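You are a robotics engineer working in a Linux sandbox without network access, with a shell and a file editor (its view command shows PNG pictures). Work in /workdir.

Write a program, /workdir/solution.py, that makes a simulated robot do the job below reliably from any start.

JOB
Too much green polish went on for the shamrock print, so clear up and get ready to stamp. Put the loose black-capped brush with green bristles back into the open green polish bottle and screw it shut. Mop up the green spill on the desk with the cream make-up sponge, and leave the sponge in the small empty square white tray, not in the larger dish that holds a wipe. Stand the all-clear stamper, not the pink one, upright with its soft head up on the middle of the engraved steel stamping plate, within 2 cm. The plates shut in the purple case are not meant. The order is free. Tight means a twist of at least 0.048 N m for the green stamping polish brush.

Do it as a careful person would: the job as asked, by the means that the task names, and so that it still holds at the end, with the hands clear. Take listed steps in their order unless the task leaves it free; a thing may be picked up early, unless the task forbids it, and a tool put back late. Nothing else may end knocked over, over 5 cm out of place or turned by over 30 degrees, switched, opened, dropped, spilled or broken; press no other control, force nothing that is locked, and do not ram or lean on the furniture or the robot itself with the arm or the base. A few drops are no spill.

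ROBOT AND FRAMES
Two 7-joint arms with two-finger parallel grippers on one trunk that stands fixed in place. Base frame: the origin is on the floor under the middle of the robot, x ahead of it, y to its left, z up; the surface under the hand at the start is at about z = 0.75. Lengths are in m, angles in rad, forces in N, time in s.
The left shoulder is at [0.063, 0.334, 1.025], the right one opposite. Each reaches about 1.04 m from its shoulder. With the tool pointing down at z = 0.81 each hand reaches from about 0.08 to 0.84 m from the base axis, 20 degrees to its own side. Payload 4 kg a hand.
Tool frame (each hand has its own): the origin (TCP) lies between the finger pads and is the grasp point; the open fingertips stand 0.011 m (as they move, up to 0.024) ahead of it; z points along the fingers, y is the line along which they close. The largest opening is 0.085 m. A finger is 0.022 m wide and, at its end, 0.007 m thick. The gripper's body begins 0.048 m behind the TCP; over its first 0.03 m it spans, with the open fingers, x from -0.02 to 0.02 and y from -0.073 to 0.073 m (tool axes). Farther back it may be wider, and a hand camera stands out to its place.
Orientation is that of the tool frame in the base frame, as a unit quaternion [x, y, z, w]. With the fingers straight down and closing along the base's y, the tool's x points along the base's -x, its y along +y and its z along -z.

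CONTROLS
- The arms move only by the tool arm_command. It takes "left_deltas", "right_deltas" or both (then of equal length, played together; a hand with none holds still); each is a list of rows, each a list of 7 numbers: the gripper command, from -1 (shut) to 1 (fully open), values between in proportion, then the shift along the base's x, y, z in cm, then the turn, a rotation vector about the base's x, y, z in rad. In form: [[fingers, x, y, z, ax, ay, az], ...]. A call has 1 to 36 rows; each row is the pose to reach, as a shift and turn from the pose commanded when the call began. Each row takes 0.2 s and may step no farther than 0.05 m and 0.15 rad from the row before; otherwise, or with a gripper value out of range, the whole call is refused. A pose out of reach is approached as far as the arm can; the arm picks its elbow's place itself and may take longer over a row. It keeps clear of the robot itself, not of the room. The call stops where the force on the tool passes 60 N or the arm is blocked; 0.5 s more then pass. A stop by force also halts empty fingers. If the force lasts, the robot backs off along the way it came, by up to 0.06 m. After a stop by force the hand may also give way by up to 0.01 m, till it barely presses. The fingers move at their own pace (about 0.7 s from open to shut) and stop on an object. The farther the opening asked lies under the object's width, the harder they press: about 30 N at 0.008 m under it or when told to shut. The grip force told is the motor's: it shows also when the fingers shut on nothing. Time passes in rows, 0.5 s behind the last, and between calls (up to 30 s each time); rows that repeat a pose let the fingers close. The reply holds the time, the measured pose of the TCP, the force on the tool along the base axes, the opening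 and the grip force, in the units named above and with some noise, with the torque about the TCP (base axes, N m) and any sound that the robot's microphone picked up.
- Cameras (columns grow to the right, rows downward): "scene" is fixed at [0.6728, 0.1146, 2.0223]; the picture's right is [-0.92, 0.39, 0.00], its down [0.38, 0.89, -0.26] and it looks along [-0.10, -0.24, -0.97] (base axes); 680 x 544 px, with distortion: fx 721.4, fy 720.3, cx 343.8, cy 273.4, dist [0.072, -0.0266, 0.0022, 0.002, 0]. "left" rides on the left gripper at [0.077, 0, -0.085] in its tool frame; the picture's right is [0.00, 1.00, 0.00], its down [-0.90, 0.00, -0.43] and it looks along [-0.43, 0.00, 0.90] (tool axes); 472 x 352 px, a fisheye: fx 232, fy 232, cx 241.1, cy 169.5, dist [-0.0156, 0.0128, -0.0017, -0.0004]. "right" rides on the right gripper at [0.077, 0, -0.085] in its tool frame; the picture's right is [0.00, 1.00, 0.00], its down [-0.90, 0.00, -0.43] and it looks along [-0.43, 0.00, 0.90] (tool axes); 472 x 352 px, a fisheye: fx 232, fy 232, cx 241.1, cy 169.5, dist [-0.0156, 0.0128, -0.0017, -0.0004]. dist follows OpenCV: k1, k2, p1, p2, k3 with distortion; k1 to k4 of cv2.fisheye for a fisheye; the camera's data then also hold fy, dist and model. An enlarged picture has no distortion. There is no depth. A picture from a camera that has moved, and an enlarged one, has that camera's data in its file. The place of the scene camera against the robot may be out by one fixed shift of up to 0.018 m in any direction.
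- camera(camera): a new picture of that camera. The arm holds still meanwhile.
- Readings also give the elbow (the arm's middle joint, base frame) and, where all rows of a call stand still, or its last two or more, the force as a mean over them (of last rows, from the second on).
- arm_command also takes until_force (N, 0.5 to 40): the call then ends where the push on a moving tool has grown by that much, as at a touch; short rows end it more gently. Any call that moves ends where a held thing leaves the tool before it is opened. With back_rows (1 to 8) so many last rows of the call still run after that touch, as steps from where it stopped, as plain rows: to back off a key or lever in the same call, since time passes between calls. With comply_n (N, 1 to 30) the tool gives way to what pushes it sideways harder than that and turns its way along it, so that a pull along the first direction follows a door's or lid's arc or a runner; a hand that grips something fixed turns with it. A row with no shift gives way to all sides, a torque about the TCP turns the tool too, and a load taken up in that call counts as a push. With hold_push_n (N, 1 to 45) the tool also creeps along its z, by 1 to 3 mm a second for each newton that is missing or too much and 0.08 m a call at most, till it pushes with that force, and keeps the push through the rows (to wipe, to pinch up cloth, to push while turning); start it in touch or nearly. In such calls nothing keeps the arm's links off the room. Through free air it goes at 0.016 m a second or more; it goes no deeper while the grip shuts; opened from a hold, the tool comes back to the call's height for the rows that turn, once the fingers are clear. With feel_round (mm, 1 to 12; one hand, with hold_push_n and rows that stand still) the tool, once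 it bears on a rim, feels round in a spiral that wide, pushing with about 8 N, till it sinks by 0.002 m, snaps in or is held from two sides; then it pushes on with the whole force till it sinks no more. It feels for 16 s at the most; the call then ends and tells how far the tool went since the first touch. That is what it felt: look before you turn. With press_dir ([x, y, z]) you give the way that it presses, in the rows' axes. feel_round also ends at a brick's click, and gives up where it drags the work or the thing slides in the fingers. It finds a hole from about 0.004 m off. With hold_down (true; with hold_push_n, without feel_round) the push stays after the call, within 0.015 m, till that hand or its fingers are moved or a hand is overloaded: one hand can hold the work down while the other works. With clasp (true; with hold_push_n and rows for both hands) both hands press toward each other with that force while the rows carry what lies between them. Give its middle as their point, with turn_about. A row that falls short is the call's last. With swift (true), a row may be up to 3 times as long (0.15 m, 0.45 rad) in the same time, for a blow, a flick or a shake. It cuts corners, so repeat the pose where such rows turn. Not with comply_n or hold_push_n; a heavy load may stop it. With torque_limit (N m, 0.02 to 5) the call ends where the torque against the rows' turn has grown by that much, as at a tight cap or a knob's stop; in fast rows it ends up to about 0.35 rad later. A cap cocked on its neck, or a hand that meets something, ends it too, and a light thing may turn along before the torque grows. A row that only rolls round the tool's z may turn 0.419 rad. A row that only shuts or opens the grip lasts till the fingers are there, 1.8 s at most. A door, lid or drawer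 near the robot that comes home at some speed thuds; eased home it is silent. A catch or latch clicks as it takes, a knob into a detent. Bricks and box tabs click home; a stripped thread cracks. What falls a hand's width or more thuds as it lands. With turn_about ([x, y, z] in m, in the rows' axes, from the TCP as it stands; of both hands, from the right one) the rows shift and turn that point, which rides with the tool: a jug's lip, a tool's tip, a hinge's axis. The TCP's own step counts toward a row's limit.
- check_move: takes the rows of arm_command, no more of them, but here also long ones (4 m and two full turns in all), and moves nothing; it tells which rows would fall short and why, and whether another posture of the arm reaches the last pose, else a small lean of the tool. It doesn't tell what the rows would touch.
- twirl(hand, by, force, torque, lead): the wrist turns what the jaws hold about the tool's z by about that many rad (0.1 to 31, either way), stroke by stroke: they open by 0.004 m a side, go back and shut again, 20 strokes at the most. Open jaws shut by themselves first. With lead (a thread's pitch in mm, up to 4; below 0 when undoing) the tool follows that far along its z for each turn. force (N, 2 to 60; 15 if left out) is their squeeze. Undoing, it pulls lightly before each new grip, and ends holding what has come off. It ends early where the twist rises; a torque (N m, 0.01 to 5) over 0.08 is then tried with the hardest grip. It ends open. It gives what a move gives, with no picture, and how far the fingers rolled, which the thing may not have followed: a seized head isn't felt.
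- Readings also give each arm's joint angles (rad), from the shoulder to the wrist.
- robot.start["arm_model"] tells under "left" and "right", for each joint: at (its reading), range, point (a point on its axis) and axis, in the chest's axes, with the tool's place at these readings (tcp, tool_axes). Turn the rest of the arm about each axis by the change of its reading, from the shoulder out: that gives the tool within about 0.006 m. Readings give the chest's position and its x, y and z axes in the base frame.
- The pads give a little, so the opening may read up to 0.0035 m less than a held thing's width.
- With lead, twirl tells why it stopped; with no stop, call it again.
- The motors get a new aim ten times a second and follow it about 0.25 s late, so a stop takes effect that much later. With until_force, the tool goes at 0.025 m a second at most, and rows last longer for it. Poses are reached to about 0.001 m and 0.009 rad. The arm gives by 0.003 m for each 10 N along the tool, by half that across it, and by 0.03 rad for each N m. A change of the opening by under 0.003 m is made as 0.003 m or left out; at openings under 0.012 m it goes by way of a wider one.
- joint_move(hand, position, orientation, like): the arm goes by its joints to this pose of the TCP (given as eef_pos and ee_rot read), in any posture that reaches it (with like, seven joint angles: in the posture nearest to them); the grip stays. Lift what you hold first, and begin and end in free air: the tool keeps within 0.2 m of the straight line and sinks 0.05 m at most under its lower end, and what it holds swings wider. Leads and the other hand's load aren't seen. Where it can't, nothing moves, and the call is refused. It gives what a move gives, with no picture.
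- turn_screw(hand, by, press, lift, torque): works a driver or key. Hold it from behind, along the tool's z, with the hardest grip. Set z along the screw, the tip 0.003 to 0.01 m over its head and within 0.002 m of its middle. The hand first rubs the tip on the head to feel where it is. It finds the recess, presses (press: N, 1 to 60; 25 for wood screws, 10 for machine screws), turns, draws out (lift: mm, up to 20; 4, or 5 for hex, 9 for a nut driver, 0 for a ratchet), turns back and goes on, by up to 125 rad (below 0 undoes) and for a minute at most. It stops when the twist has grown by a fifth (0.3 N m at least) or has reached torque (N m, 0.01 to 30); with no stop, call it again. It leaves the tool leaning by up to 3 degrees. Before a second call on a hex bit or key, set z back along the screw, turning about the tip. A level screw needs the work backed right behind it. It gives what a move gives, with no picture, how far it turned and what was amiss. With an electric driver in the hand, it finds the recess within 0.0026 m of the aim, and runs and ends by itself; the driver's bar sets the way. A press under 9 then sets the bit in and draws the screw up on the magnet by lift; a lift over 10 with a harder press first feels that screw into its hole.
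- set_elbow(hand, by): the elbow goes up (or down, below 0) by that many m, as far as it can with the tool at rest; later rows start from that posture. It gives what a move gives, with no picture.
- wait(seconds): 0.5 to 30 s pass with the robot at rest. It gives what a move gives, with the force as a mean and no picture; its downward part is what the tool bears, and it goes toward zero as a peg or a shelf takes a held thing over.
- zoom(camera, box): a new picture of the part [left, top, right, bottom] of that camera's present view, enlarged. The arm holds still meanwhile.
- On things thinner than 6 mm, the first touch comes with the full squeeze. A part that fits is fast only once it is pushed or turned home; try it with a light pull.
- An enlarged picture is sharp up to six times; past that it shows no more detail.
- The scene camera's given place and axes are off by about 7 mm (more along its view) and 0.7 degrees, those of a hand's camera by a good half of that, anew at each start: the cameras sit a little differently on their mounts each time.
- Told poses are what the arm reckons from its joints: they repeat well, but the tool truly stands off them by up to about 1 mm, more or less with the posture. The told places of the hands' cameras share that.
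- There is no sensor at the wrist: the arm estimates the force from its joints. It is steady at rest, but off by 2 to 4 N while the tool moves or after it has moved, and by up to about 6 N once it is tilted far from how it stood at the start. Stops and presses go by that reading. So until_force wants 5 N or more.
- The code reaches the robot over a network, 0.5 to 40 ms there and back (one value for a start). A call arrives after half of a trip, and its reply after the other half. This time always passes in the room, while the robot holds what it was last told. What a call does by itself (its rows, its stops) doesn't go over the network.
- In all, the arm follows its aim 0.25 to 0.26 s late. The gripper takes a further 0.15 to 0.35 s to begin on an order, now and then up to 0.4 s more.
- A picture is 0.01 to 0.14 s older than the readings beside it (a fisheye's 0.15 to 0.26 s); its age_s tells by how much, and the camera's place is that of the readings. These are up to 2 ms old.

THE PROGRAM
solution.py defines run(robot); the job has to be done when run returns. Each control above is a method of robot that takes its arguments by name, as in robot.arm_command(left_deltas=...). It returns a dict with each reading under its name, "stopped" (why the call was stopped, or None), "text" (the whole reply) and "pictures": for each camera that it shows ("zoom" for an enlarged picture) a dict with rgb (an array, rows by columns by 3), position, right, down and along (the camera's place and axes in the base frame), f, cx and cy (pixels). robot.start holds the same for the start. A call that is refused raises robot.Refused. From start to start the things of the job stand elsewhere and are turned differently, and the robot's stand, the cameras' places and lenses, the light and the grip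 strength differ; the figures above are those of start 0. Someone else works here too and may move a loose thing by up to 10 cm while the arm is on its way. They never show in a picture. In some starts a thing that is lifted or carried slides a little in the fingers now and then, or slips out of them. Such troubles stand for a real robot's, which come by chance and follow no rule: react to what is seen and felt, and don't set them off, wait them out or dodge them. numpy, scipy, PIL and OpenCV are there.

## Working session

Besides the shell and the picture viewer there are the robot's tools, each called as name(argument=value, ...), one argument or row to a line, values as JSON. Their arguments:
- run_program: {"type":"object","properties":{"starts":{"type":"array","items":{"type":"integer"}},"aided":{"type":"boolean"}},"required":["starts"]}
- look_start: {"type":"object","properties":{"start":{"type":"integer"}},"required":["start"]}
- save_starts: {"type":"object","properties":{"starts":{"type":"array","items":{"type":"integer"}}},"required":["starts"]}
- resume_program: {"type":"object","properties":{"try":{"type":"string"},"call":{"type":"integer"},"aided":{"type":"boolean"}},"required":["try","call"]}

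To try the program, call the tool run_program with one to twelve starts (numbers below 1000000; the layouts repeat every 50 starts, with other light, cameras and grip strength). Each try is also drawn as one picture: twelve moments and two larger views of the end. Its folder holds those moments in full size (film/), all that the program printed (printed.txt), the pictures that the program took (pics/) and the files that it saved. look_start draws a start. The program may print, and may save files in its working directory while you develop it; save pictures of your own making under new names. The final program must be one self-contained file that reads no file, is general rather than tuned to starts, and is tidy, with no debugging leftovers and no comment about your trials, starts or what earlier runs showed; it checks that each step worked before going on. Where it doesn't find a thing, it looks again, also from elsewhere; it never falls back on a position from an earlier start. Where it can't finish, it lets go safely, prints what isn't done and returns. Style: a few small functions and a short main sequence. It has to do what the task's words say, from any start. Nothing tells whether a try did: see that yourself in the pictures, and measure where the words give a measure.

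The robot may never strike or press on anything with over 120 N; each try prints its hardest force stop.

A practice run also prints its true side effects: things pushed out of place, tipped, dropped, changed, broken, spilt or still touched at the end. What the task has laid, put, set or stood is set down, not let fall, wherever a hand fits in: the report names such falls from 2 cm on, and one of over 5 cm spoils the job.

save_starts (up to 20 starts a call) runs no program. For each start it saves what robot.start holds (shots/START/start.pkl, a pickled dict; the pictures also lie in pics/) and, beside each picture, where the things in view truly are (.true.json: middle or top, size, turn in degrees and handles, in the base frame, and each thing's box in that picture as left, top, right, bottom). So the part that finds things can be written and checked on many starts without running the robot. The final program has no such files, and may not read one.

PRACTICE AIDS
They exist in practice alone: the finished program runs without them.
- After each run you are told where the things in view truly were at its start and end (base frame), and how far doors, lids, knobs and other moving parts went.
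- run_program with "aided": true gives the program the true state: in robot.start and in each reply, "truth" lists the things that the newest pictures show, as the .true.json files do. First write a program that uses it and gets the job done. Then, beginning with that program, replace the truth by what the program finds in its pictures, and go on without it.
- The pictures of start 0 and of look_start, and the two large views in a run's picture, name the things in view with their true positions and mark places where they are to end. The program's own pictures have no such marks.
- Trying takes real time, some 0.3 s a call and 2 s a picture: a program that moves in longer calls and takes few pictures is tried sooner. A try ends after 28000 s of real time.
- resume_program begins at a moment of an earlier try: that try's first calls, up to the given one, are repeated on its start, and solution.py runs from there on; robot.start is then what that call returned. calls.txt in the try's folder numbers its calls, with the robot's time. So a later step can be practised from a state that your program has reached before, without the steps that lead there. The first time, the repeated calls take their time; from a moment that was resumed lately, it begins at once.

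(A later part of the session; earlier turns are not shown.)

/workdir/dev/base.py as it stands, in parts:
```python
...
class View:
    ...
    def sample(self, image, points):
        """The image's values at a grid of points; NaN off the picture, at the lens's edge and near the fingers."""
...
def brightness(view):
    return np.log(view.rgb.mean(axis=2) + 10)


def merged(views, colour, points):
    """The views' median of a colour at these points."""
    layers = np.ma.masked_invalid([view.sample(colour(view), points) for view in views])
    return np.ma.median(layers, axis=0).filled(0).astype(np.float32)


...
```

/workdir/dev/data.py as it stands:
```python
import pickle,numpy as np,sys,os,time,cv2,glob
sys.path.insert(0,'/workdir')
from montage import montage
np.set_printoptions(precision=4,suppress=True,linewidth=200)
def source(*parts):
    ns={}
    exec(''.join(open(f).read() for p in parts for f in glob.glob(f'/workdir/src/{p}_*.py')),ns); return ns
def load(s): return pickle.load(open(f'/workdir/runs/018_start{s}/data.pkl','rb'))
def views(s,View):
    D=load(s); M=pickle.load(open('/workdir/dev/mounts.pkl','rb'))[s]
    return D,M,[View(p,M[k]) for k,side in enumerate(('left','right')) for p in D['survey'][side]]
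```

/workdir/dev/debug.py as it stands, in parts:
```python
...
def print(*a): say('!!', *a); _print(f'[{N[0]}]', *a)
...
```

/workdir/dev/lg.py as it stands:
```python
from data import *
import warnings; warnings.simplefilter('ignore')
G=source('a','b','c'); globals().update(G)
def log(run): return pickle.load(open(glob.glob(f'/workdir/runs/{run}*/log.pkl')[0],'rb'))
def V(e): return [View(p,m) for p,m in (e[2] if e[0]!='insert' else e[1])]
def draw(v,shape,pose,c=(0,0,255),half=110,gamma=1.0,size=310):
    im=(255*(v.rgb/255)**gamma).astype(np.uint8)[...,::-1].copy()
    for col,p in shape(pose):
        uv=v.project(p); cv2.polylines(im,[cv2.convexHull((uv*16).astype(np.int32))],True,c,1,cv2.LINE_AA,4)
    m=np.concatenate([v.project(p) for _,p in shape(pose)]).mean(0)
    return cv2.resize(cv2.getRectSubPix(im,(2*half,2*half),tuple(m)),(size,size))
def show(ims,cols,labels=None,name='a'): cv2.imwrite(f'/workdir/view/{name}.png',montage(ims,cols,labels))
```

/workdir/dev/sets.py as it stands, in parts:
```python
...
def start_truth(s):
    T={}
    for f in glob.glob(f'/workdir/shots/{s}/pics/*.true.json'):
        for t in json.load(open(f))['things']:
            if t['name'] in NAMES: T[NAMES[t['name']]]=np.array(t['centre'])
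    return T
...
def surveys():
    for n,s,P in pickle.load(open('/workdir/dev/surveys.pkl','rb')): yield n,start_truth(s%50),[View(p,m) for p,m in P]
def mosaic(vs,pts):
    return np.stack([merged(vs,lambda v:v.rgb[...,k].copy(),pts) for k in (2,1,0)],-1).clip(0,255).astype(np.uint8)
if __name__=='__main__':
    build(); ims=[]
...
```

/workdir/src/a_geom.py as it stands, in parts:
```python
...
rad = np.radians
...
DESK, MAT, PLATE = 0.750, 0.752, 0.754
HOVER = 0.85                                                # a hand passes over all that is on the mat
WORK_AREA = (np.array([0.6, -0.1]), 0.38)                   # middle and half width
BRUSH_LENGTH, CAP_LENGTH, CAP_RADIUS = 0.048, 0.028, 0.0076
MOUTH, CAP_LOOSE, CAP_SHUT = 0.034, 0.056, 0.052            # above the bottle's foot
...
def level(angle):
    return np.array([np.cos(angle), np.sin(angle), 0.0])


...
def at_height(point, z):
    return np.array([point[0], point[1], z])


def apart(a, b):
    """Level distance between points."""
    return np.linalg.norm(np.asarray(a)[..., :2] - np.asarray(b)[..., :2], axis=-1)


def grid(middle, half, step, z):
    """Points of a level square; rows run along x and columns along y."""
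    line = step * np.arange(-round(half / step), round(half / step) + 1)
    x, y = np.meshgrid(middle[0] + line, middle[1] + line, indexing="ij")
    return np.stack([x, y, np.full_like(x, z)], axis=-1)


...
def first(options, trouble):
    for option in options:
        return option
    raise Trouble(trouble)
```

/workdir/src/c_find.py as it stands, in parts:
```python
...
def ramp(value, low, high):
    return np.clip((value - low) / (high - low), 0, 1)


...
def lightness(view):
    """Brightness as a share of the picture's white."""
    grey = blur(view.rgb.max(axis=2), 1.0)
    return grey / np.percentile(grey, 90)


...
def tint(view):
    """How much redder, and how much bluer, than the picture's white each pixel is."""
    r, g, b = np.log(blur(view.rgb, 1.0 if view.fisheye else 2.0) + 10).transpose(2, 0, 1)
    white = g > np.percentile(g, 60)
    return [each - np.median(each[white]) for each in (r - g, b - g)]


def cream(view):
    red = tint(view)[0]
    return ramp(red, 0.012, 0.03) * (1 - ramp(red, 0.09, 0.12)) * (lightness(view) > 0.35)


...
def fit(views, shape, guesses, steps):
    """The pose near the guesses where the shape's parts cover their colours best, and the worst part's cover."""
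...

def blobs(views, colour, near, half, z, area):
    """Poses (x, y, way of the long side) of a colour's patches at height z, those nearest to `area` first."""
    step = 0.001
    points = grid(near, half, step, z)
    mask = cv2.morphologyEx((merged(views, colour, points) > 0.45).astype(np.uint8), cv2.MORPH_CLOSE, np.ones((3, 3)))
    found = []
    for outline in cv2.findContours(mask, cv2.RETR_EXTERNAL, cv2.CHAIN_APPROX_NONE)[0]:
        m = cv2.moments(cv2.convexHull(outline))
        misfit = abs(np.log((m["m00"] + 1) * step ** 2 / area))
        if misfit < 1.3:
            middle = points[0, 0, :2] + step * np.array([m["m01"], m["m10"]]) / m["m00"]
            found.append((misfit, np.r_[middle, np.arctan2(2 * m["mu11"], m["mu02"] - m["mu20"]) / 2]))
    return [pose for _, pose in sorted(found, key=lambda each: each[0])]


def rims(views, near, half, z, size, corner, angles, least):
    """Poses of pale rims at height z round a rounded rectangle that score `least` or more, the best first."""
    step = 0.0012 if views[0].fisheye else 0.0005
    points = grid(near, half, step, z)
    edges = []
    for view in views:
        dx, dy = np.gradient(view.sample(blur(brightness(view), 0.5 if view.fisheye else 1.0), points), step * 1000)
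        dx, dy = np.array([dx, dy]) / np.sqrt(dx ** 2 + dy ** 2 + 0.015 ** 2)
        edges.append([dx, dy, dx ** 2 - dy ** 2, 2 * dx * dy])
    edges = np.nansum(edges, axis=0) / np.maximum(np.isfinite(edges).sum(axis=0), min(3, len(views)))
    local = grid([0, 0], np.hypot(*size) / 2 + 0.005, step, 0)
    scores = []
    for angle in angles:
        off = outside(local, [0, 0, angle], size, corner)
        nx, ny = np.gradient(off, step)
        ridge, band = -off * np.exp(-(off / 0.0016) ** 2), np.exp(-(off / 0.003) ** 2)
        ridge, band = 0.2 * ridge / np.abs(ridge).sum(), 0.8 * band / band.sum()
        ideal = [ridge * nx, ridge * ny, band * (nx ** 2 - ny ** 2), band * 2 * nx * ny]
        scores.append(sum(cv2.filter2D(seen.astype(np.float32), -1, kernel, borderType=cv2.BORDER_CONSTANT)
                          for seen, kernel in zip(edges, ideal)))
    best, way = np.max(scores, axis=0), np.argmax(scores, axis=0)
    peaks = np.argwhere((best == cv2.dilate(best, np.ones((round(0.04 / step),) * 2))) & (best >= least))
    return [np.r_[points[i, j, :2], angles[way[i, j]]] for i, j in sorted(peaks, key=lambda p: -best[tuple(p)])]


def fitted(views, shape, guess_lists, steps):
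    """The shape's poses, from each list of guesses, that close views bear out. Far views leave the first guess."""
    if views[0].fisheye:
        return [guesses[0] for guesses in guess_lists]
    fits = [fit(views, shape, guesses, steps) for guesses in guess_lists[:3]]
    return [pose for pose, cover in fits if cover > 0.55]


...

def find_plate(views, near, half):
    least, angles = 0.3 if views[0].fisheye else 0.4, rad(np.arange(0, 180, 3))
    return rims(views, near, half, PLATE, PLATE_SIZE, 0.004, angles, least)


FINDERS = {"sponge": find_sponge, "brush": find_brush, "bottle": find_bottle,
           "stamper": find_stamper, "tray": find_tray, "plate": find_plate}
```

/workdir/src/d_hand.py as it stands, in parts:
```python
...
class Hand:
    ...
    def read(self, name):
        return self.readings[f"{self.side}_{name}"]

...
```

View /workdir/view/a.png

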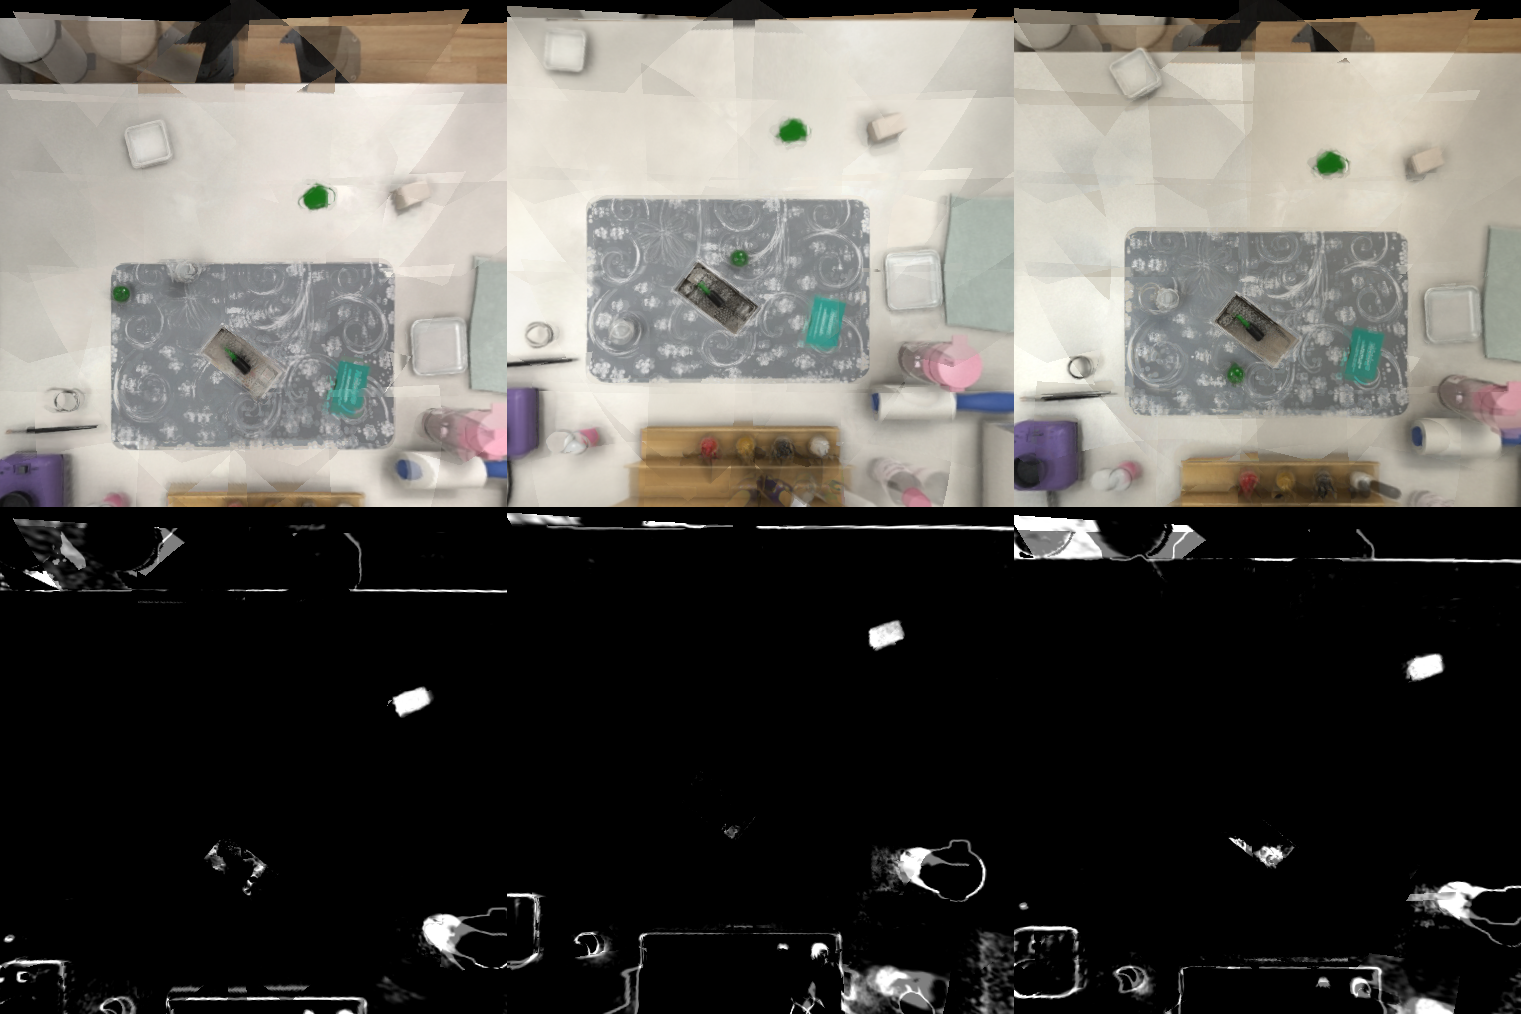

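```bash
cd /workdir/dev; cat > t23.py <<'E'
from lg import *
ims=[];ms=[]
for run,calls in [('029_start6',[66,314]),('029_start37',[140]),('029_start2',[630])]:
  for e in log(run):
    if e[0]=='find' and e[-1] in calls:
        for v in V(e)[:2 if e[-1] in(314,140) else 1]:
            ims.append(cv2.resize(v.rgb.astype(np.uint8)[...,::-1],(250,250))); ms.append(cv2.resize((cream(v)*255).astype(np.uint8),(250,250)))
show(ims+ms,6)
E
python t23.py; grep -n "sponge" ../runs/029_start6/debug.txt | cut -c1-120 | sed -n 1,12p
```

```text
13:[62] survey sponge [[397.2, -569.7], [468.0, -441.4], [282.7, -235.6]]  1.8s
14:[66] close sponge [[419.7, -588.2]]  0.5s
15:[70] close sponge []  0.5s
16:[74] close sponge []  0.6s
17:[78] close sponge []  0.1s
18:[82] close sponge [[-1.5, -1.0]]  0.5s
19:[87] take sponge [0.4585 0.139  0.782 ] heading 110 lean 0 0.0192 3.6 [ 0.6  1.  -0.5  1.1  0.5  1.1  0.7]
25:[136] close sponge [[-2.0, -1.8]]  0.5s
62:[314] close sponge []  0.1s
63:[348] survey sponge [[640.6, 432.3], [599.9, -3.5], [413.4, 210.1]]  2.3s
66:[356] survey sponge [[640.6, 432.3], [599.9, -3.5], [413.4, 210.1]]  2.2s
69:[364] survey sponge [[640.6, 432.3], [599.9, -3.5], [413.4, 210.1]]  1.9s
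```

View /workdir/view/a.png

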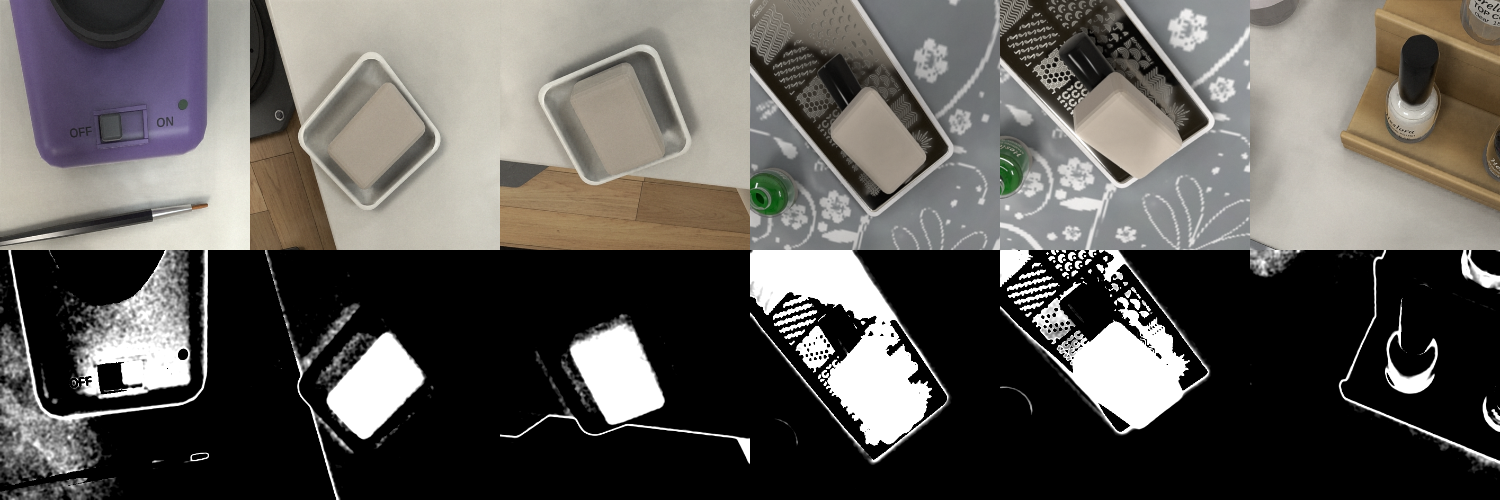

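```bash
cd /workdir/dev; cat > t24.py <<'E'
from sets import *
for n,T,vs in list(surveys())[::2]:
    o=[]
    for p,z in [(T['sponge'],DESK+0.02),(T['plate']+[0.085,0.262,0],DESK+0.016),(T['plate']+[0.02,0.025,0],DESK+0.016)]:
        pts=grid(p,0.008,0.002,z)
        o+=[np.array([merged(vs,lambda v:tint(v)[k].astype(np.float32),pts).mean() for k in (0,1)]+[merged(vs,lightness,pts).mean()]).round(3)]
    print(n,*o)
for run in sorted(glob.glob('../runs/02[19]*')):
  o=[]
  for e in log(run.split('/')[-1]+'/../'+run.split('/')[-1]):
    if e[0]=='find' and e[1]=='sponge' and apart(e[3],e[6]['sponge']['centre'])<0.02:
        for v in V(e):
            pts=grid(e[6]['sponge']['centre'],0.006,0.002,e[6]['sponge']['top_z'])
            o.append([v.sample(tint(v)[k].astype(np.float32),pts).mean() for k in (0,1)]+[v.sample(lightness(v),pts).mean()])
  print(run,np.min(o,0).round(3),np.max(o,0).round(3))
E
python t24.py
```

```text
018_4 [ 0.032 -0.02   0.935] [ 0.03  -0.007  0.696] [ 0.019 -0.02   0.636]
018_6 [ 0.034 -0.023  0.915] [ 0.019 -0.015  0.753] [ 0.022 -0.028  0.637]
018_8 [ 0.032 -0.022  0.94 ] [ 0.011 -0.011  0.781] [ 0.    -0.007  0.72 ]
018_10 [ 0.034 -0.022  0.867] [ 0.013 -0.008  0.771] [ 0.029 -0.03   0.61 ]
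018_12 [ 0.037 -0.026  0.941] [ 0.038 -0.018  0.696] [ 0.023 -0.031  0.523]
018_14 [ 0.029 -0.017  0.914] [ 0.015 -0.003  0.709] [ 0.016 -0.017  0.619]
019_3 [ 0.031 -0.02   0.952] [ 0.014 -0.013  0.712] [ 0.017 -0.037  0.342]
021_1 [ 0.033 -0.022  0.856] [ 0.012 -0.009  0.844] [ 0.005 -0.002  0.705]
021_5 [ 0.032 -0.021  0.954] [ 0.021 -0.013  0.712] [ 0.025 -0.035  0.553]
029_2 [ 0.032 -0.02   0.945] [ 0.011 -0.006  0.76 ] [ 0.01  -0.013  0.691]
029_28 [ 0.032 -0.021  0.873] [ 0.014 -0.007  0.78 ] [0.004 0.    0.697]
029_6 [ 0.033 -0.022  0.944] [ 0.033 -0.02   0.688] [ 0.031 -0.041  0.588]
../runs/021_start0 [ 0.033 -0.046  0.716] [ 0.056 -0.023  0.877]
../runs/021_start1 [ 0.033 -0.045  0.668] [ 0.052 -0.021  0.905]
../runs/021_start2 [ 0.037 -0.036  0.748] [ 0.044 -0.026  0.901]
../runs/021_start5 [ 0.034 -0.035  0.745] [ 0.043 -0.027  0.873]
../runs/029_start0 [ 0.033 -0.046  0.717] [ 0.055 -0.026  0.862]
../runs/029_start2 [ 0.036 -0.036  0.739] [ 0.044 -0.025  0.903]
../runs/029_start23 [ 0.033 -0.036  0.807] [ 0.044 -0.025  0.896]
../runs/029_start28 [ 0.035 -0.032  0.77 ] [ 0.041 -0.023  0.925]
../runs/029_start37 [ 0.037 -0.084  0.895] [ 0.069 -0.027  0.945]
../runs/029_start6 [ 0.031 -0.032  0.821] [ 0.044 -0.02   0.921]
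../runs/029_start8 [ 0.035 -0.035  0.792] [ 0.046 -0.025  0.899]
```

```bash
cd /workdir; python - <<'E'
def sub(f,a,b,n=1):
    s=open(f).read(); assert s.count(a)>=1,(f,a); open(f,'w').write(s.replace(a,b) if n==0 else s.replace(a,b,n))
c='src/c_find.py'
sub(c,'''    red = tint(view)[0]
    return ramp(red, 0.012, 0.03) * (1 - ramp(red, 0.09, 0.12)) * (lightness(view) > 0.35)
''','''    red, blue = tint(view)
    return ramp(red, 0.012, 0.028) * ramp(-red, -0.12, -0.09) * ramp(-blue, 0.002, 0.012) * (lightness(view) > 0.4)
''')
s=open(c).read(); a=s.index('def blobs'); b=s.index('def rims')
s=s[:a]+'''def blobs(views, colour, near, half, z, area, thick=0.001):
    """Middles of a colour's patches at height z that are at least `thick`; full ones of about that area first."""
    step = 0.001
    points = grid(near, half, step, z)
    seen = merged(views, colour, points)
    mask = cv2.morphologyEx((seen > 0.45).astype(np.uint8), cv2.MORPH_CLOSE, np.ones((3, 3)))
    mask = cv2.morphologyEx(mask, cv2.MORPH_OPEN, np.ones((round(thick / step),) * 2))
    found = []
    for outline in cv2.findContours(mask, cv2.RETR_EXTERNAL, cv2.CHAIN_APPROX_SIMPLE)[0]:
        inside = cv2.fillConvexPoly(np.zeros_like(mask), cv2.convexHull(outline), 1) > 0
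        misfit = abs(np.log(inside.sum() * step ** 2 / area))
        if misfit < 1.3:
            found.append((misfit - 3 * seen[inside].mean(), points[inside].mean(axis=0)))
    return [middle for _, middle in sorted(found, key=lambda each: each[0])]


'''+s[b:]
a=s.index('def fitted'); b=s.index('def find_plate')
s=s[:a]+'''def fitted(views, shape, guess_lists, steps, least=0.55):
    """The shape's poses, one from each list of guesses, that the views bear out."""
    fits = [fit(views, shape, guesses, steps) for guesses in guess_lists[:3]]
    return [pose for pose, cover in fits if cover > least]


def find_sponge(views, near, half):
    patches = blobs(views, cream, near, half, DESK + 0.016, 1.3e-3, thick=0.011)
    if views[0].fisheye:
        return patches
    guesses = [[at_height(patch, way) for way in rad(np.arange(0, 180, 20))] for patch in patches]
    return fitted(views, lying_sponge, guesses, [0.003, 0.003, 0.15], least=0.7)


def find_brush(views, near, half):
    stems = blobs(views, green, near, half, MAT + 0.009, 8e-5)
    if views[0].fisheye:
        return stems
    guesses = [[at_height(stem - 0.014 * level(way), way) for way in rad(np.arange(0, 360, 10))] for stem in stems]
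    return fitted(views, lying_brush, guesses, [0.002, 0.002, 0.05])


def find_bottle(views, near, half):
    """Poses as for capped_bottle, with a height of 0 where there is no cap."""
    patches = blobs(views, green, near, half, MAT + 0.018, 4e-4)
    if views[0].fisheye:
        return patches
    feet = [grid(patch, 0.008, 0.004, MAT).reshape(-1, 3) for patch in patches]
    guesses = [[np.r_[foot[:2], CAP_LOOSE, 0, 0] for foot in each] for each in feet]
    return (fitted(views, capped_bottle, guesses, [0.002] * 5)
            or [np.r_[foot[:2], 0, 0, 0] for foot in fitted(views, open_bottle, feet, [0.002] * 3)])


def find_stamper(views, near, half):
    """The clear stamper shows its collar as a ring and has no colour below that."""
    found = rims(views, near, half, MAT + 0.04, (0.0295, 0.0295), 0.01475, [0.0], 0.25 if views[0].fisheye else 0.38)
    return [pose for pose in found if merged(views, coloured, grid(pose, 0.012, 0.001, MAT + 0.01)).mean() < 0.15]


def find_tray(views, near, half):
    """A pale square of the tray's size that isn't the wipe in its larger dish."""
    least, angles = 0.25 if views[0].fisheye else 0.42, rad(np.arange(0, 90, 4))
    return [pose for pose in rims(views, near, half, DESK + 0.011, (0.058, 0.058), 0.006, angles, least)[:12]
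            if np.percentile(merged(views, lightness, grid(pose, 0.02, 0.002, DESK)), 20) > 0.45
            and not rims(views, pose, 0.07, DESK + 0.008, (0.083, 0.083), 0.008, angles, least)]


'''+s[b:]
open(c,'w').write(s)
sub('src/a_geom.py','np.array([0.6, -0.1]), 0.38)','np.array([0.6, -0.1]), 0.42)')
E
cd dev; cat > t25.py <<'E'
from sets import *
src=open('/workdir/src/c_find.py').read().replace('np.r_[points[i, j, :2], angles[way[i, j]]]','np.r_[points[i, j, :2], angles[way[i, j]], best[i, j]]')
exec(src,G); globals().update(G)
def rank(out,t):
    d=[apart(o,t) for o in out]; k=[i for i,x in enumerate(d) if x<0.02]
    sc=[round(float(o[3]),2) for o in out[:3] if len(o)>3]
    return f'{k[0] if k else "MISS"}/{len(out)}'+(str(sc) if sc else '')
if __name__=='__main__':
  for n,T,vs in surveys():
    t=time.time(); print(n,*[k+' '+rank(FINDERS[k](vs,*WORK_AREA),T[k]) for k in sys.argv[1:] if k in T],round(time.time()-t))
E
timeout 570 python t25.py sponge brush bottle tray
```

```text
018_4 sponge 0/2 brush 0/1 bottle 0/3 tray MISS/5[0.29, 0.29, 0.29] 18
018_5 sponge 0/4 brush 0/1 bottle 0/3 tray 0/4[0.5, 0.32, 0.28] 14
018_6 sponge 1/2 bottle 0/3 tray 0/5[0.39, 0.33, 0.27] 12
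018_7 sponge 0/2 brush 0/1 bottle 0/3 tray 1/4[0.28, 0.27, 0.26] 14
018_8 sponge 0/2 brush 0/1 bottle 0/3 tray 0/4[0.55, 0.28, 0.25] 14
018_9 sponge 0/5 bottle 0/3 tray 0/4[0.57, 0.27, 0.25] 16
018_10 sponge 0/2 brush 0/1 bottle 0/3 tray 0/5[0.45, 0.31, 0.28] 16
018_11 sponge 0/3 brush 0/1 bottle 0/3 tray 0/5[0.48, 0.27, 0.27] 14
018_12 sponge 0/3 brush 0/1 bottle 0/3 tray 0/5[0.48, 0.28, 0.28] 15
018_13 sponge 0/1 brush 0/1 bottle 0/3 tray 0/7[0.56, 0.32, 0.29] 16
018_14 sponge 0/4 bottle 0/3 tray 0/5[0.54, 0.32, 0.28] 12
018_15 sponge 0/1 brush 0/1 bottle 0/3 tray 2/5[0.32, 0.28, 0.27] 16
019_3 sponge 0/5 brush 0/1 bottle 0/3 tray 0/5[0.52, 0.29, 0.26] 19
021_0 sponge 0/4 brush 0/1 bottle 0/3 tray 0/5[0.53, 0.29, 0.28] 20
021_1 sponge 0/1 brush 0/1 bottle 0/3 tray 0/4[0.55, 0.27, 0.25] 21
021_2 sponge 0/1 brush 0/1 bottle 0/3 tray 0/5[0.58, 0.28, 0.26] 20
021_5 sponge 0/5 brush 0/1 bottle 0/3 tray 0/7[0.53, 0.27, 0.27] 22
029_0 sponge 0/4 brush 0/1 bottle 0/3 tray 0/4[0.49, 0.29, 0.27] 17
029_2 sponge 0/2 brush 0/1 bottle 0/3 tray 0/4[0.59, 0.28, 0.27] 16
029_23 sponge 0/4 brush 0/1 bottle 0/2 tray 0/6[0.6, 0.31, 0.28] 19
029_28 sponge 0/3 brush 0/1 bottle 0/3 tray 0/3[0.59, 0.3, 0.26] 18
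029_37 sponge 0/7 brush 0/1 bottle 0/3 tray 2/4[0.28, 0.28, 0.27] 17
029_6 sponge 1/8 bottle 0/3 tray 0/4[0.47, 0.28, 0.27] 13
029_8 sponge 0/3 brush 0/1 bottle 0/3 tray 0/6[0.57, 0.29, 0.29] 15
```

```bash
cd /workdir/dev; cat > t26.py <<'E'
from t25 import *
TT=[start_truth(s) for s in range(40)]
for k in ('tray','bottle','stamper'):
    P=np.array([t[k] for t in TT if k in t]); R=np.array([t[k]-t['plate'] for t in TT if k in t and 'plate' in t]); print(k,len(P),P.min(0),P.max(0),'rel',R.min(0),R.max(0))
ims=[]
for n,T,vs in surveys():
    if n in('018_4','018_7','018_15','029_37','018_6'):
        pts=grid(T['tray'],0.06,0.0005,DESK+0.011)
        print(n,T['tray'],[i for i,v in enumerate(vs) if np.isfinite(v.sample(brightness(v),pts[60:180:10,60:180:10])).all()])
        ims.append(mosaic(vs,pts))
    if n in('018_6','029_6'): print(n,find_sponge(vs,*WORK_AREA)[:2],T['sponge'])
show(ims,5)
E
python t26.py
```

```text
tray 40 [ 0.293 -0.446  0.755] [0.576 0.021 0.755] rel [-0.397 -0.329  0.002] [-0.192  0.118  0.002]
bottle 40 [ 0.543 -0.304  0.768] [0.865 0.041 0.768] rel [-0.142 -0.187  0.015] [0.11  0.158 0.015]
stamper 40 [ 0.529 -0.347  0.777] [0.883 0.013 0.777] rel [-0.141 -0.18   0.024] [0.115 0.13  0.024]
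018_4 [ 0.323 -0.07   0.755] [3, 4]
018_6 [ 0.327 -0.3    0.755] [0]
018_6 [array([ 0.2914, -0.4019,  0.766 ]), array([0.4617, 0.1372, 0.766 ])] [0.46  0.14  0.761]
018_7 [ 0.36  -0.387  0.755] [5]
018_15 [ 0.375 -0.381  0.755] [5]
029_37 [ 0.293 -0.398  0.755] [0, 7]
029_6 [array([ 0.2768, -0.4991,  0.766 ]), array([0.4594, 0.1359, 0.766 ])] [0.46  0.14  0.761]
```

View /workdir/view/a.png

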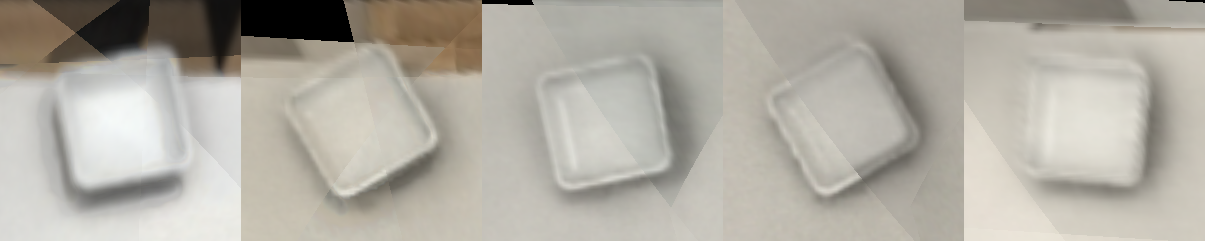

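```bash
cd /workdir; python - <<'E'
import json,glob
seen={}
for s in (3,37,0,4,7,9):
  for f in glob.glob(f'shots/{s}/pics/*.true.json'):
    for t in json.load(open(f))['things']:
        top=t.get('foot_top_z',[0,t.get('top_z',t['centre'][2])])[1]
        if top>0.825: seen.setdefault(t['name'],(s,t['centre'],top))
for k,v in seen.items(): print(k,v)
E
awk -F'[][]' '$2>=138 && $2<=290' runs/029_start28/debug.txt | grep -v "felt\|stroke\|see off" | cut -c1-190
```

```text
remover pump lid (3, [0.757, 0.19, 0.849], 0.849)
remover pump bottle (3, [0.761, 0.19, 0.8], 0.85)
remover bottle cap (3, [0.93, 0.145, 0.858], 0.866)
thirty second key (37, [0.585, -0.635, 0.829], 0.829)
nail curing lamp (37, [0.61, -0.68, 0.789], 0.828)
sixty second key (37, [0.585, -0.725, 0.829], 0.829)
[143] take brush [ 0.7659 -0.071   0.7814] heading -136 lean 10 0.0151 29.9 [ 0.4  1.2  0.1  0.6 -0.2  1.2 -2.6]
[146] lower short by -0.0 [0.6 0.4] [-2.3, 1.8, 1.5] [ 0.4  1.3 -0.1  0.4 -0.   1.5 -0.9]
[153] close brush [[0.8, -0.3]]  1.0s
[158] take brush [ 0.6644 -0.0322  0.7765] heading -30 lean 55 0.0151 29.7 [ 1.2  1.2  0.7  1.4  0.6  0.6 -1.9]
[169] lower short by 3.2 [0.6 0.6] [-1.7, 1.2, 6.8] [ 0.   1.1 -0.2  1.  -0.5  0.5 -2.1]
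[179] close bottle [[0.2, -0.6]] (57.1, [0.76, 0.808], 347.0) 1.3s
[184] take bottle [ 0.8617 -0.1089  0.782 ] heading 16 lean 25 0.0267 29.9 [ 0.2  1.3 -0.3  0.6  0.3  0.9 -0.1]
[188] lower short by 9.3 [1.1 0.6] [-2.0, 2.8, 2.3] [ 0.1  0.9 -0.2  1.5  0.4  0.4 -0.3]
[188] !! close_bottle: something is under the bottle
[190] lower short by 8.9 [1.7 0.5] [-1.8, 2.0, 1.7] [ 0.1  0.9 -0.2  1.5  0.4  0.4 -0.3]
[199] close bottle [[-0.1, -0.7]] (57.1, [0.76, 0.808], 347.0) 1.7s
[203] close bottle [[0.8, -0.8]] (57.3, [0.76, 0.808], 347.0) 1.5s
[213] take bottle [ 0.7237 -0.1512  0.813 ] heading 145 lean 0 0.0159 30.0 [ 0.1  1.2 -0.7  0.6  0.6  1.4  2.1]
[222] close bottle [[0.2, -1.0]] (53.9, [0.758, 0.806], 104.0) 1.6s
[232] take bottle [ 0.73   -0.1495  0.813 ] heading 146 lean 0 0.0165 30.0 [ 0.1  1.2 -0.6  0.6  0.5  1.4  2.1]
[241] close bottle [[-0.0, -1.5]] (51.9, [0.756, 0.804], 198.0) 1.6s
[252] take bottle [ 0.7299 -0.151   0.813 ] heading 145 lean 0 0.0165 29.8 [ 0.1  1.2 -0.5  0.6  0.5  1.4  2.1]
[261] close bottle [[0.6, -0.8]] (52.9, [0.756, 0.804], 168.0) 1.2s
[271] take bottle [ 0.7261 -0.1521  0.782 ] heading 16 lean 25 0.0273 30.0 [ 0.2  0.9 -0.   1.4  0.   0.4  0. ]
[275] lower short by 9.0 [1.7 0.1] [0.9, 3.0, 2.3] [ 0.3  1.2  0.   0.6 -0.   0.8  0. ]
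[275] !! close_bottle: something is under the bottle
[277] lower short by 8.6 [1.6 0.6] [1.0, 3.0, 1.6] [ 0.3  1.2  0.   0.6 -0.   0.8  0. ]
[286] close bottle [[0.4, -0.3]] (53.1, [0.756, 0.804], 168.0) 1.8s
[290] close plate [[0.0, -0.9]]  7.0s
```

```bash
cd /workdir; ls; wc -l src/*.py dev/*.py; cat build.sh; ls runs | tail -20
```

```text
__pycache__
build.sh
dev
exp.sh
last.sh
montage.py
pics
runs
shots
solution.py
src
start0
sum.py
view
   95 src/a_geom.py
   94 src/b_view.py
  221 src/c_find.py
  124 src/d_hand.py
  177 src/e_desk.py
  334 src/f_jobs.py
  310 dev/base.py
   11 dev/data.py
   85 dev/debug.py
   18 dev/e1.py
   17 dev/e10.py
   34 dev/e11.py
   11 dev/e2.py
   30 dev/e3.py
   14 dev/e4.py
   16 dev/e5.py
   19 dev/e6.py
   21 dev/e7.py
   10 dev/e8.py
   22 dev/e9.py
   31 dev/kin.py
   12 dev/lg.py
   11 dev/look1.py
    8 dev/look2.py
   23 dev/meas.py
   25 dev/resume.py
   30 dev/sets.py
    9 dev/t1.py
   20 dev/t10.py
   11 dev/t2.py
    9 dev/t20.py
    6 dev/t21.py
    5 dev/t22.py
    8 dev/t23.py
   15 dev/t24.py
   10 dev/t25.py
   12 dev/t26.py
   15 dev/t3.py
   25 dev/t4.py
   25 dev/t5.py
   23 dev/t6.py
   19 dev/t7.py
   29 dev/t8.py
   18 dev/t9.py
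 2062 total
#!/bin/sh
cd /workdir
cat src/?_*.py > solution.py
[ "$1" = dev ] && cat dev/debug.py >> solution.py
python -m py_compile solution.py && wc -l solution.py
019_start3
020_start3
021_start0
021_start1
021_start2
021_start5
022_start2
023_start2
024_start2
025_start2
026_start2
027_start2
028_start2
029_start0
029_start2
029_start23
029_start28
029_start37
029_start6
029_start8
```

```bash
cd /workdir; cat src/a_geom.py src/b_view.py
```

```text
"""Mop up the green spill, close the green polish and stand the clear stamper on the plate.

The right hand does the work; the left one lends its camera.
"""
from itertools import combinations, product

import cv2
import numpy as np
from scipy.optimize import least_squares, minimize
from scipy.spatial.transform import Rotation

UP = np.array([0.0, 0.0, 1.0])
STILL = (np.zeros(3), np.zeros(3))                          # a row with no shift and no turn
rad = np.radians

# Heights and sizes, in m.
DESK, MAT, PLATE = 0.750, 0.752, 0.754
HOVER = 0.85                                                # a hand passes over all that is on the mat
WORK_AREA = (np.array([0.6, -0.1]), 0.42)                   # middle and half width
BRUSH_LENGTH, CAP_LENGTH, CAP_RADIUS = 0.048, 0.028, 0.0076
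MOUTH, CAP_LOOSE, CAP_SHUT = 0.034, 0.056, 0.052            # above the bottle's foot
SPONGE_SIZE = np.array([0.042, 0.029, 0.022])
PLATE_SIZE = np.array([0.122, 0.062])                       # along the middle of its rim
BULK = {"bottle": (0.014, 0.810), "stamper": (0.017, 0.803), "brush": (0.026, 0.770),
        "sponge": (0.026, 0.776), "tray": (0.042, 0.762)}   # radius and top


class Trouble(Exception):
    """A step did not work as it should."""


# ---------------------------------------------------------------- geometry

def level(angle):
    return np.array([np.cos(angle), np.sin(angle), 0.0])


def bearing(vector):
    return np.arctan2(vector[1], vector[0])


def wrap(angle):
    return (angle + np.pi) % (2 * np.pi) - np.pi


def turn(rotvec):
    return Rotation.from_rotvec(rotvec).as_matrix()


def at_height(point, z):
    return np.array([point[0], point[1], z])


def apart(a, b):
    """Level distance between points."""
    return np.linalg.norm(np.asarray(a)[..., :2] - np.asarray(b)[..., :2], axis=-1)


def grid(middle, half, step, z):
    """Points of a level square; rows run along x and columns along y."""
    line = step * np.arange(-round(half / step), round(half / step) + 1)
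    x, y = np.meshgrid(middle[0] + line, middle[1] + line, indexing="ij")
    return np.stack([x, y, np.full_like(x, z)], axis=-1)


def outside(points, pose, size, corner=0.0):
    """How far points lie outside a rounded rectangle at pose (x, y, angle); below 0 inside."""
    over = np.abs((points - at_height(pose, 0)) @ turn(pose[2] * UP))[..., :2] - np.asarray(size) / 2 + corner
    return np.linalg.norm(np.maximum(over, 0), axis=-1) + np.minimum(over.max(axis=-1), 0) - corner


def swing_to(start, end):
    """Rotation vector of the shortest turn from one unit vector to another."""
    axis = np.cross(start, end)
    return axis * np.arctan2(np.linalg.norm(axis), start @ end) / max(np.linalg.norm(axis), 1e-9)


def tool(heading, lean=0.0):
    """Tool axes with the camera's side toward `heading` and the fingers leaning that way from straight down."""
    z = np.sin(lean) * level(heading) - np.cos(lean) * UP
    x = np.cos(lean) * level(heading) + np.sin(lean) * UP
    return np.stack([x, np.cross(z, x), z], axis=1)


def heading_and_swing(rot):
    swing = swing_to(-UP, rot[:, 2])
    return bearing(turn(-swing) @ rot[:, 0]), swing


def first(options, trouble):
    for option in options:
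        return option
    raise Trouble(trouble)


# ---------------------------------------------------------------- pictures

class View:
    """A hand camera's picture. `mount` is that camera's shared correction (shift and turn)."""

    def __init__(self, picture, mount):
        self.picture, self.mount = picture, mount
        self.rgb = picture["rgb"].astype(np.float32)
        self.fisheye = picture.get("model") == "fisheye"
        self.middle = np.array([picture["cx"], picture["cy"]])

    def pose(self):
        axes = np.stack([self.picture[name] for name in ("right", "down", "along")], axis=1)
        return self.picture["position"] + axes @ self.mount[:3], axes @ turn(self.mount[3:])

    def project(self, points):
        place, axes = self.pose()
        local = (np.asarray(points) - place) @ axes
        off = np.maximum(np.hypot(local[..., 0], local[..., 1]), 1e-9)
        angle = np.arctan2(off, local[..., 2])
        if self.fisheye:
            radius = angle * np.polyval([*self.picture["dist"][::-1], 1.0], angle ** 2)
        else:
            radius = np.tan(np.minimum(angle, 1.5))
        return self.middle + local[..., :2] * (self.picture["f"] * radius / off)[..., None]

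    def ground(self, pixels, z):
        """Where the rays through these pixels meet the height z."""
        flat = (pixels - self.middle) / self.picture["f"]
        if self.fisheye:
            flat = cv2.fisheye.undistortPoints(flat[None], np.eye(3), np.array(self.picture["dist"]))[0]
        place, axes = self.pose()
        rays = np.c_[flat, np.ones(len(flat))] @ axes.T
        return place + rays * (z - place[2]) / rays[:, 2:]

    def sample(self, image, points):
        """The image's values at a grid of points; NaN off the picture, at the lens's edge and near the fingers."""
        pixels = self.project(points).astype(np.float32)
        values = cv2.remap(image, pixels, None, cv2.INTER_LINEAR, borderValue=np.nan)
        if self.fisheye:
            off = pixels - self.middle
            values[(np.hypot(off[..., 0], off[..., 1]) > 225) | (off[..., 1] > 22)] = np.nan
        return values


def blur(image, sigma):
    return cv2.GaussianBlur(image, (0, 0), sigma)


def brightness(view):
    return np.log(view.rgb.mean(axis=2) + 10)


def merged(views, colour, points):
    """The views' median of a colour at these points."""
    layers = np.ma.masked_invalid([view.sample(colour(view), points) for view in views])
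    return np.ma.median(layers, axis=0).filled(0).astype(np.float32)


def pattern_matches(views):
    """Pairs of pixels, in two views each, that show the same bit of the mat's pattern."""
    step = 0.001
    points = grid(*WORK_AREA, step, MAT)
    tops = [view.sample(brightness(view), points) for view in views]
    tops = [blur(top, 1.2) - blur(top, 4) for top in tops]
    matches = []
    for (a, top_a), (b, top_b) in combinations(zip(views, tops), 2):
        both = cv2.erode(np.isfinite(top_a + top_b).astype(np.uint8), np.ones((9, 9)))
        one, other = (np.clip(128 + 400 * np.nan_to_num(top), 0, 255).astype(np.uint8) for top in (top_a, top_b))
        here = cv2.goodFeaturesToTrack(one, 80, 0.15, 12, mask=both, blockSize=7)
        if here is None:
            continue
        there = cv2.calcOpticalFlowPyrLK(one, other, here, None, maxLevel=2)[0]
        back = cv2.calcOpticalFlowPyrLK(other, one, there, None, maxLevel=2)[0]
        good = np.linalg.norm(back - here, axis=2)[:, 0] < 0.3
        if good.sum() >= 8:
            here, there = (points[0, 0] + step * np.pad(p[good, 0, ::-1], ((0, 0), (0, 1))) for p in (here, there))
            matches.append((a, a.project(here), b, b.project(there)))
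    return matches


def calibrate(views, mounts):
    """Correct the cameras' mounts in place, so that all views agree on the mat's pattern."""
    def misfit(values, matches):
        mounts[:] = values.reshape(mounts.shape)
        gaps = [(a.ground(here, MAT) - b.ground(there, MAT))[:, :2].ravel() for a, here, b, there in matches]
        return np.concatenate([*gaps, 0.02 * values])

    for scale in (0.001, 0.0004):
        best = least_squares(misfit, mounts.flatten(), args=(pattern_matches(views),),
                             loss="cauchy", f_scale=scale, x_scale=0.005, ftol=1e-4)
        mounts[:] = best.x.reshape(mounts.shape)
```

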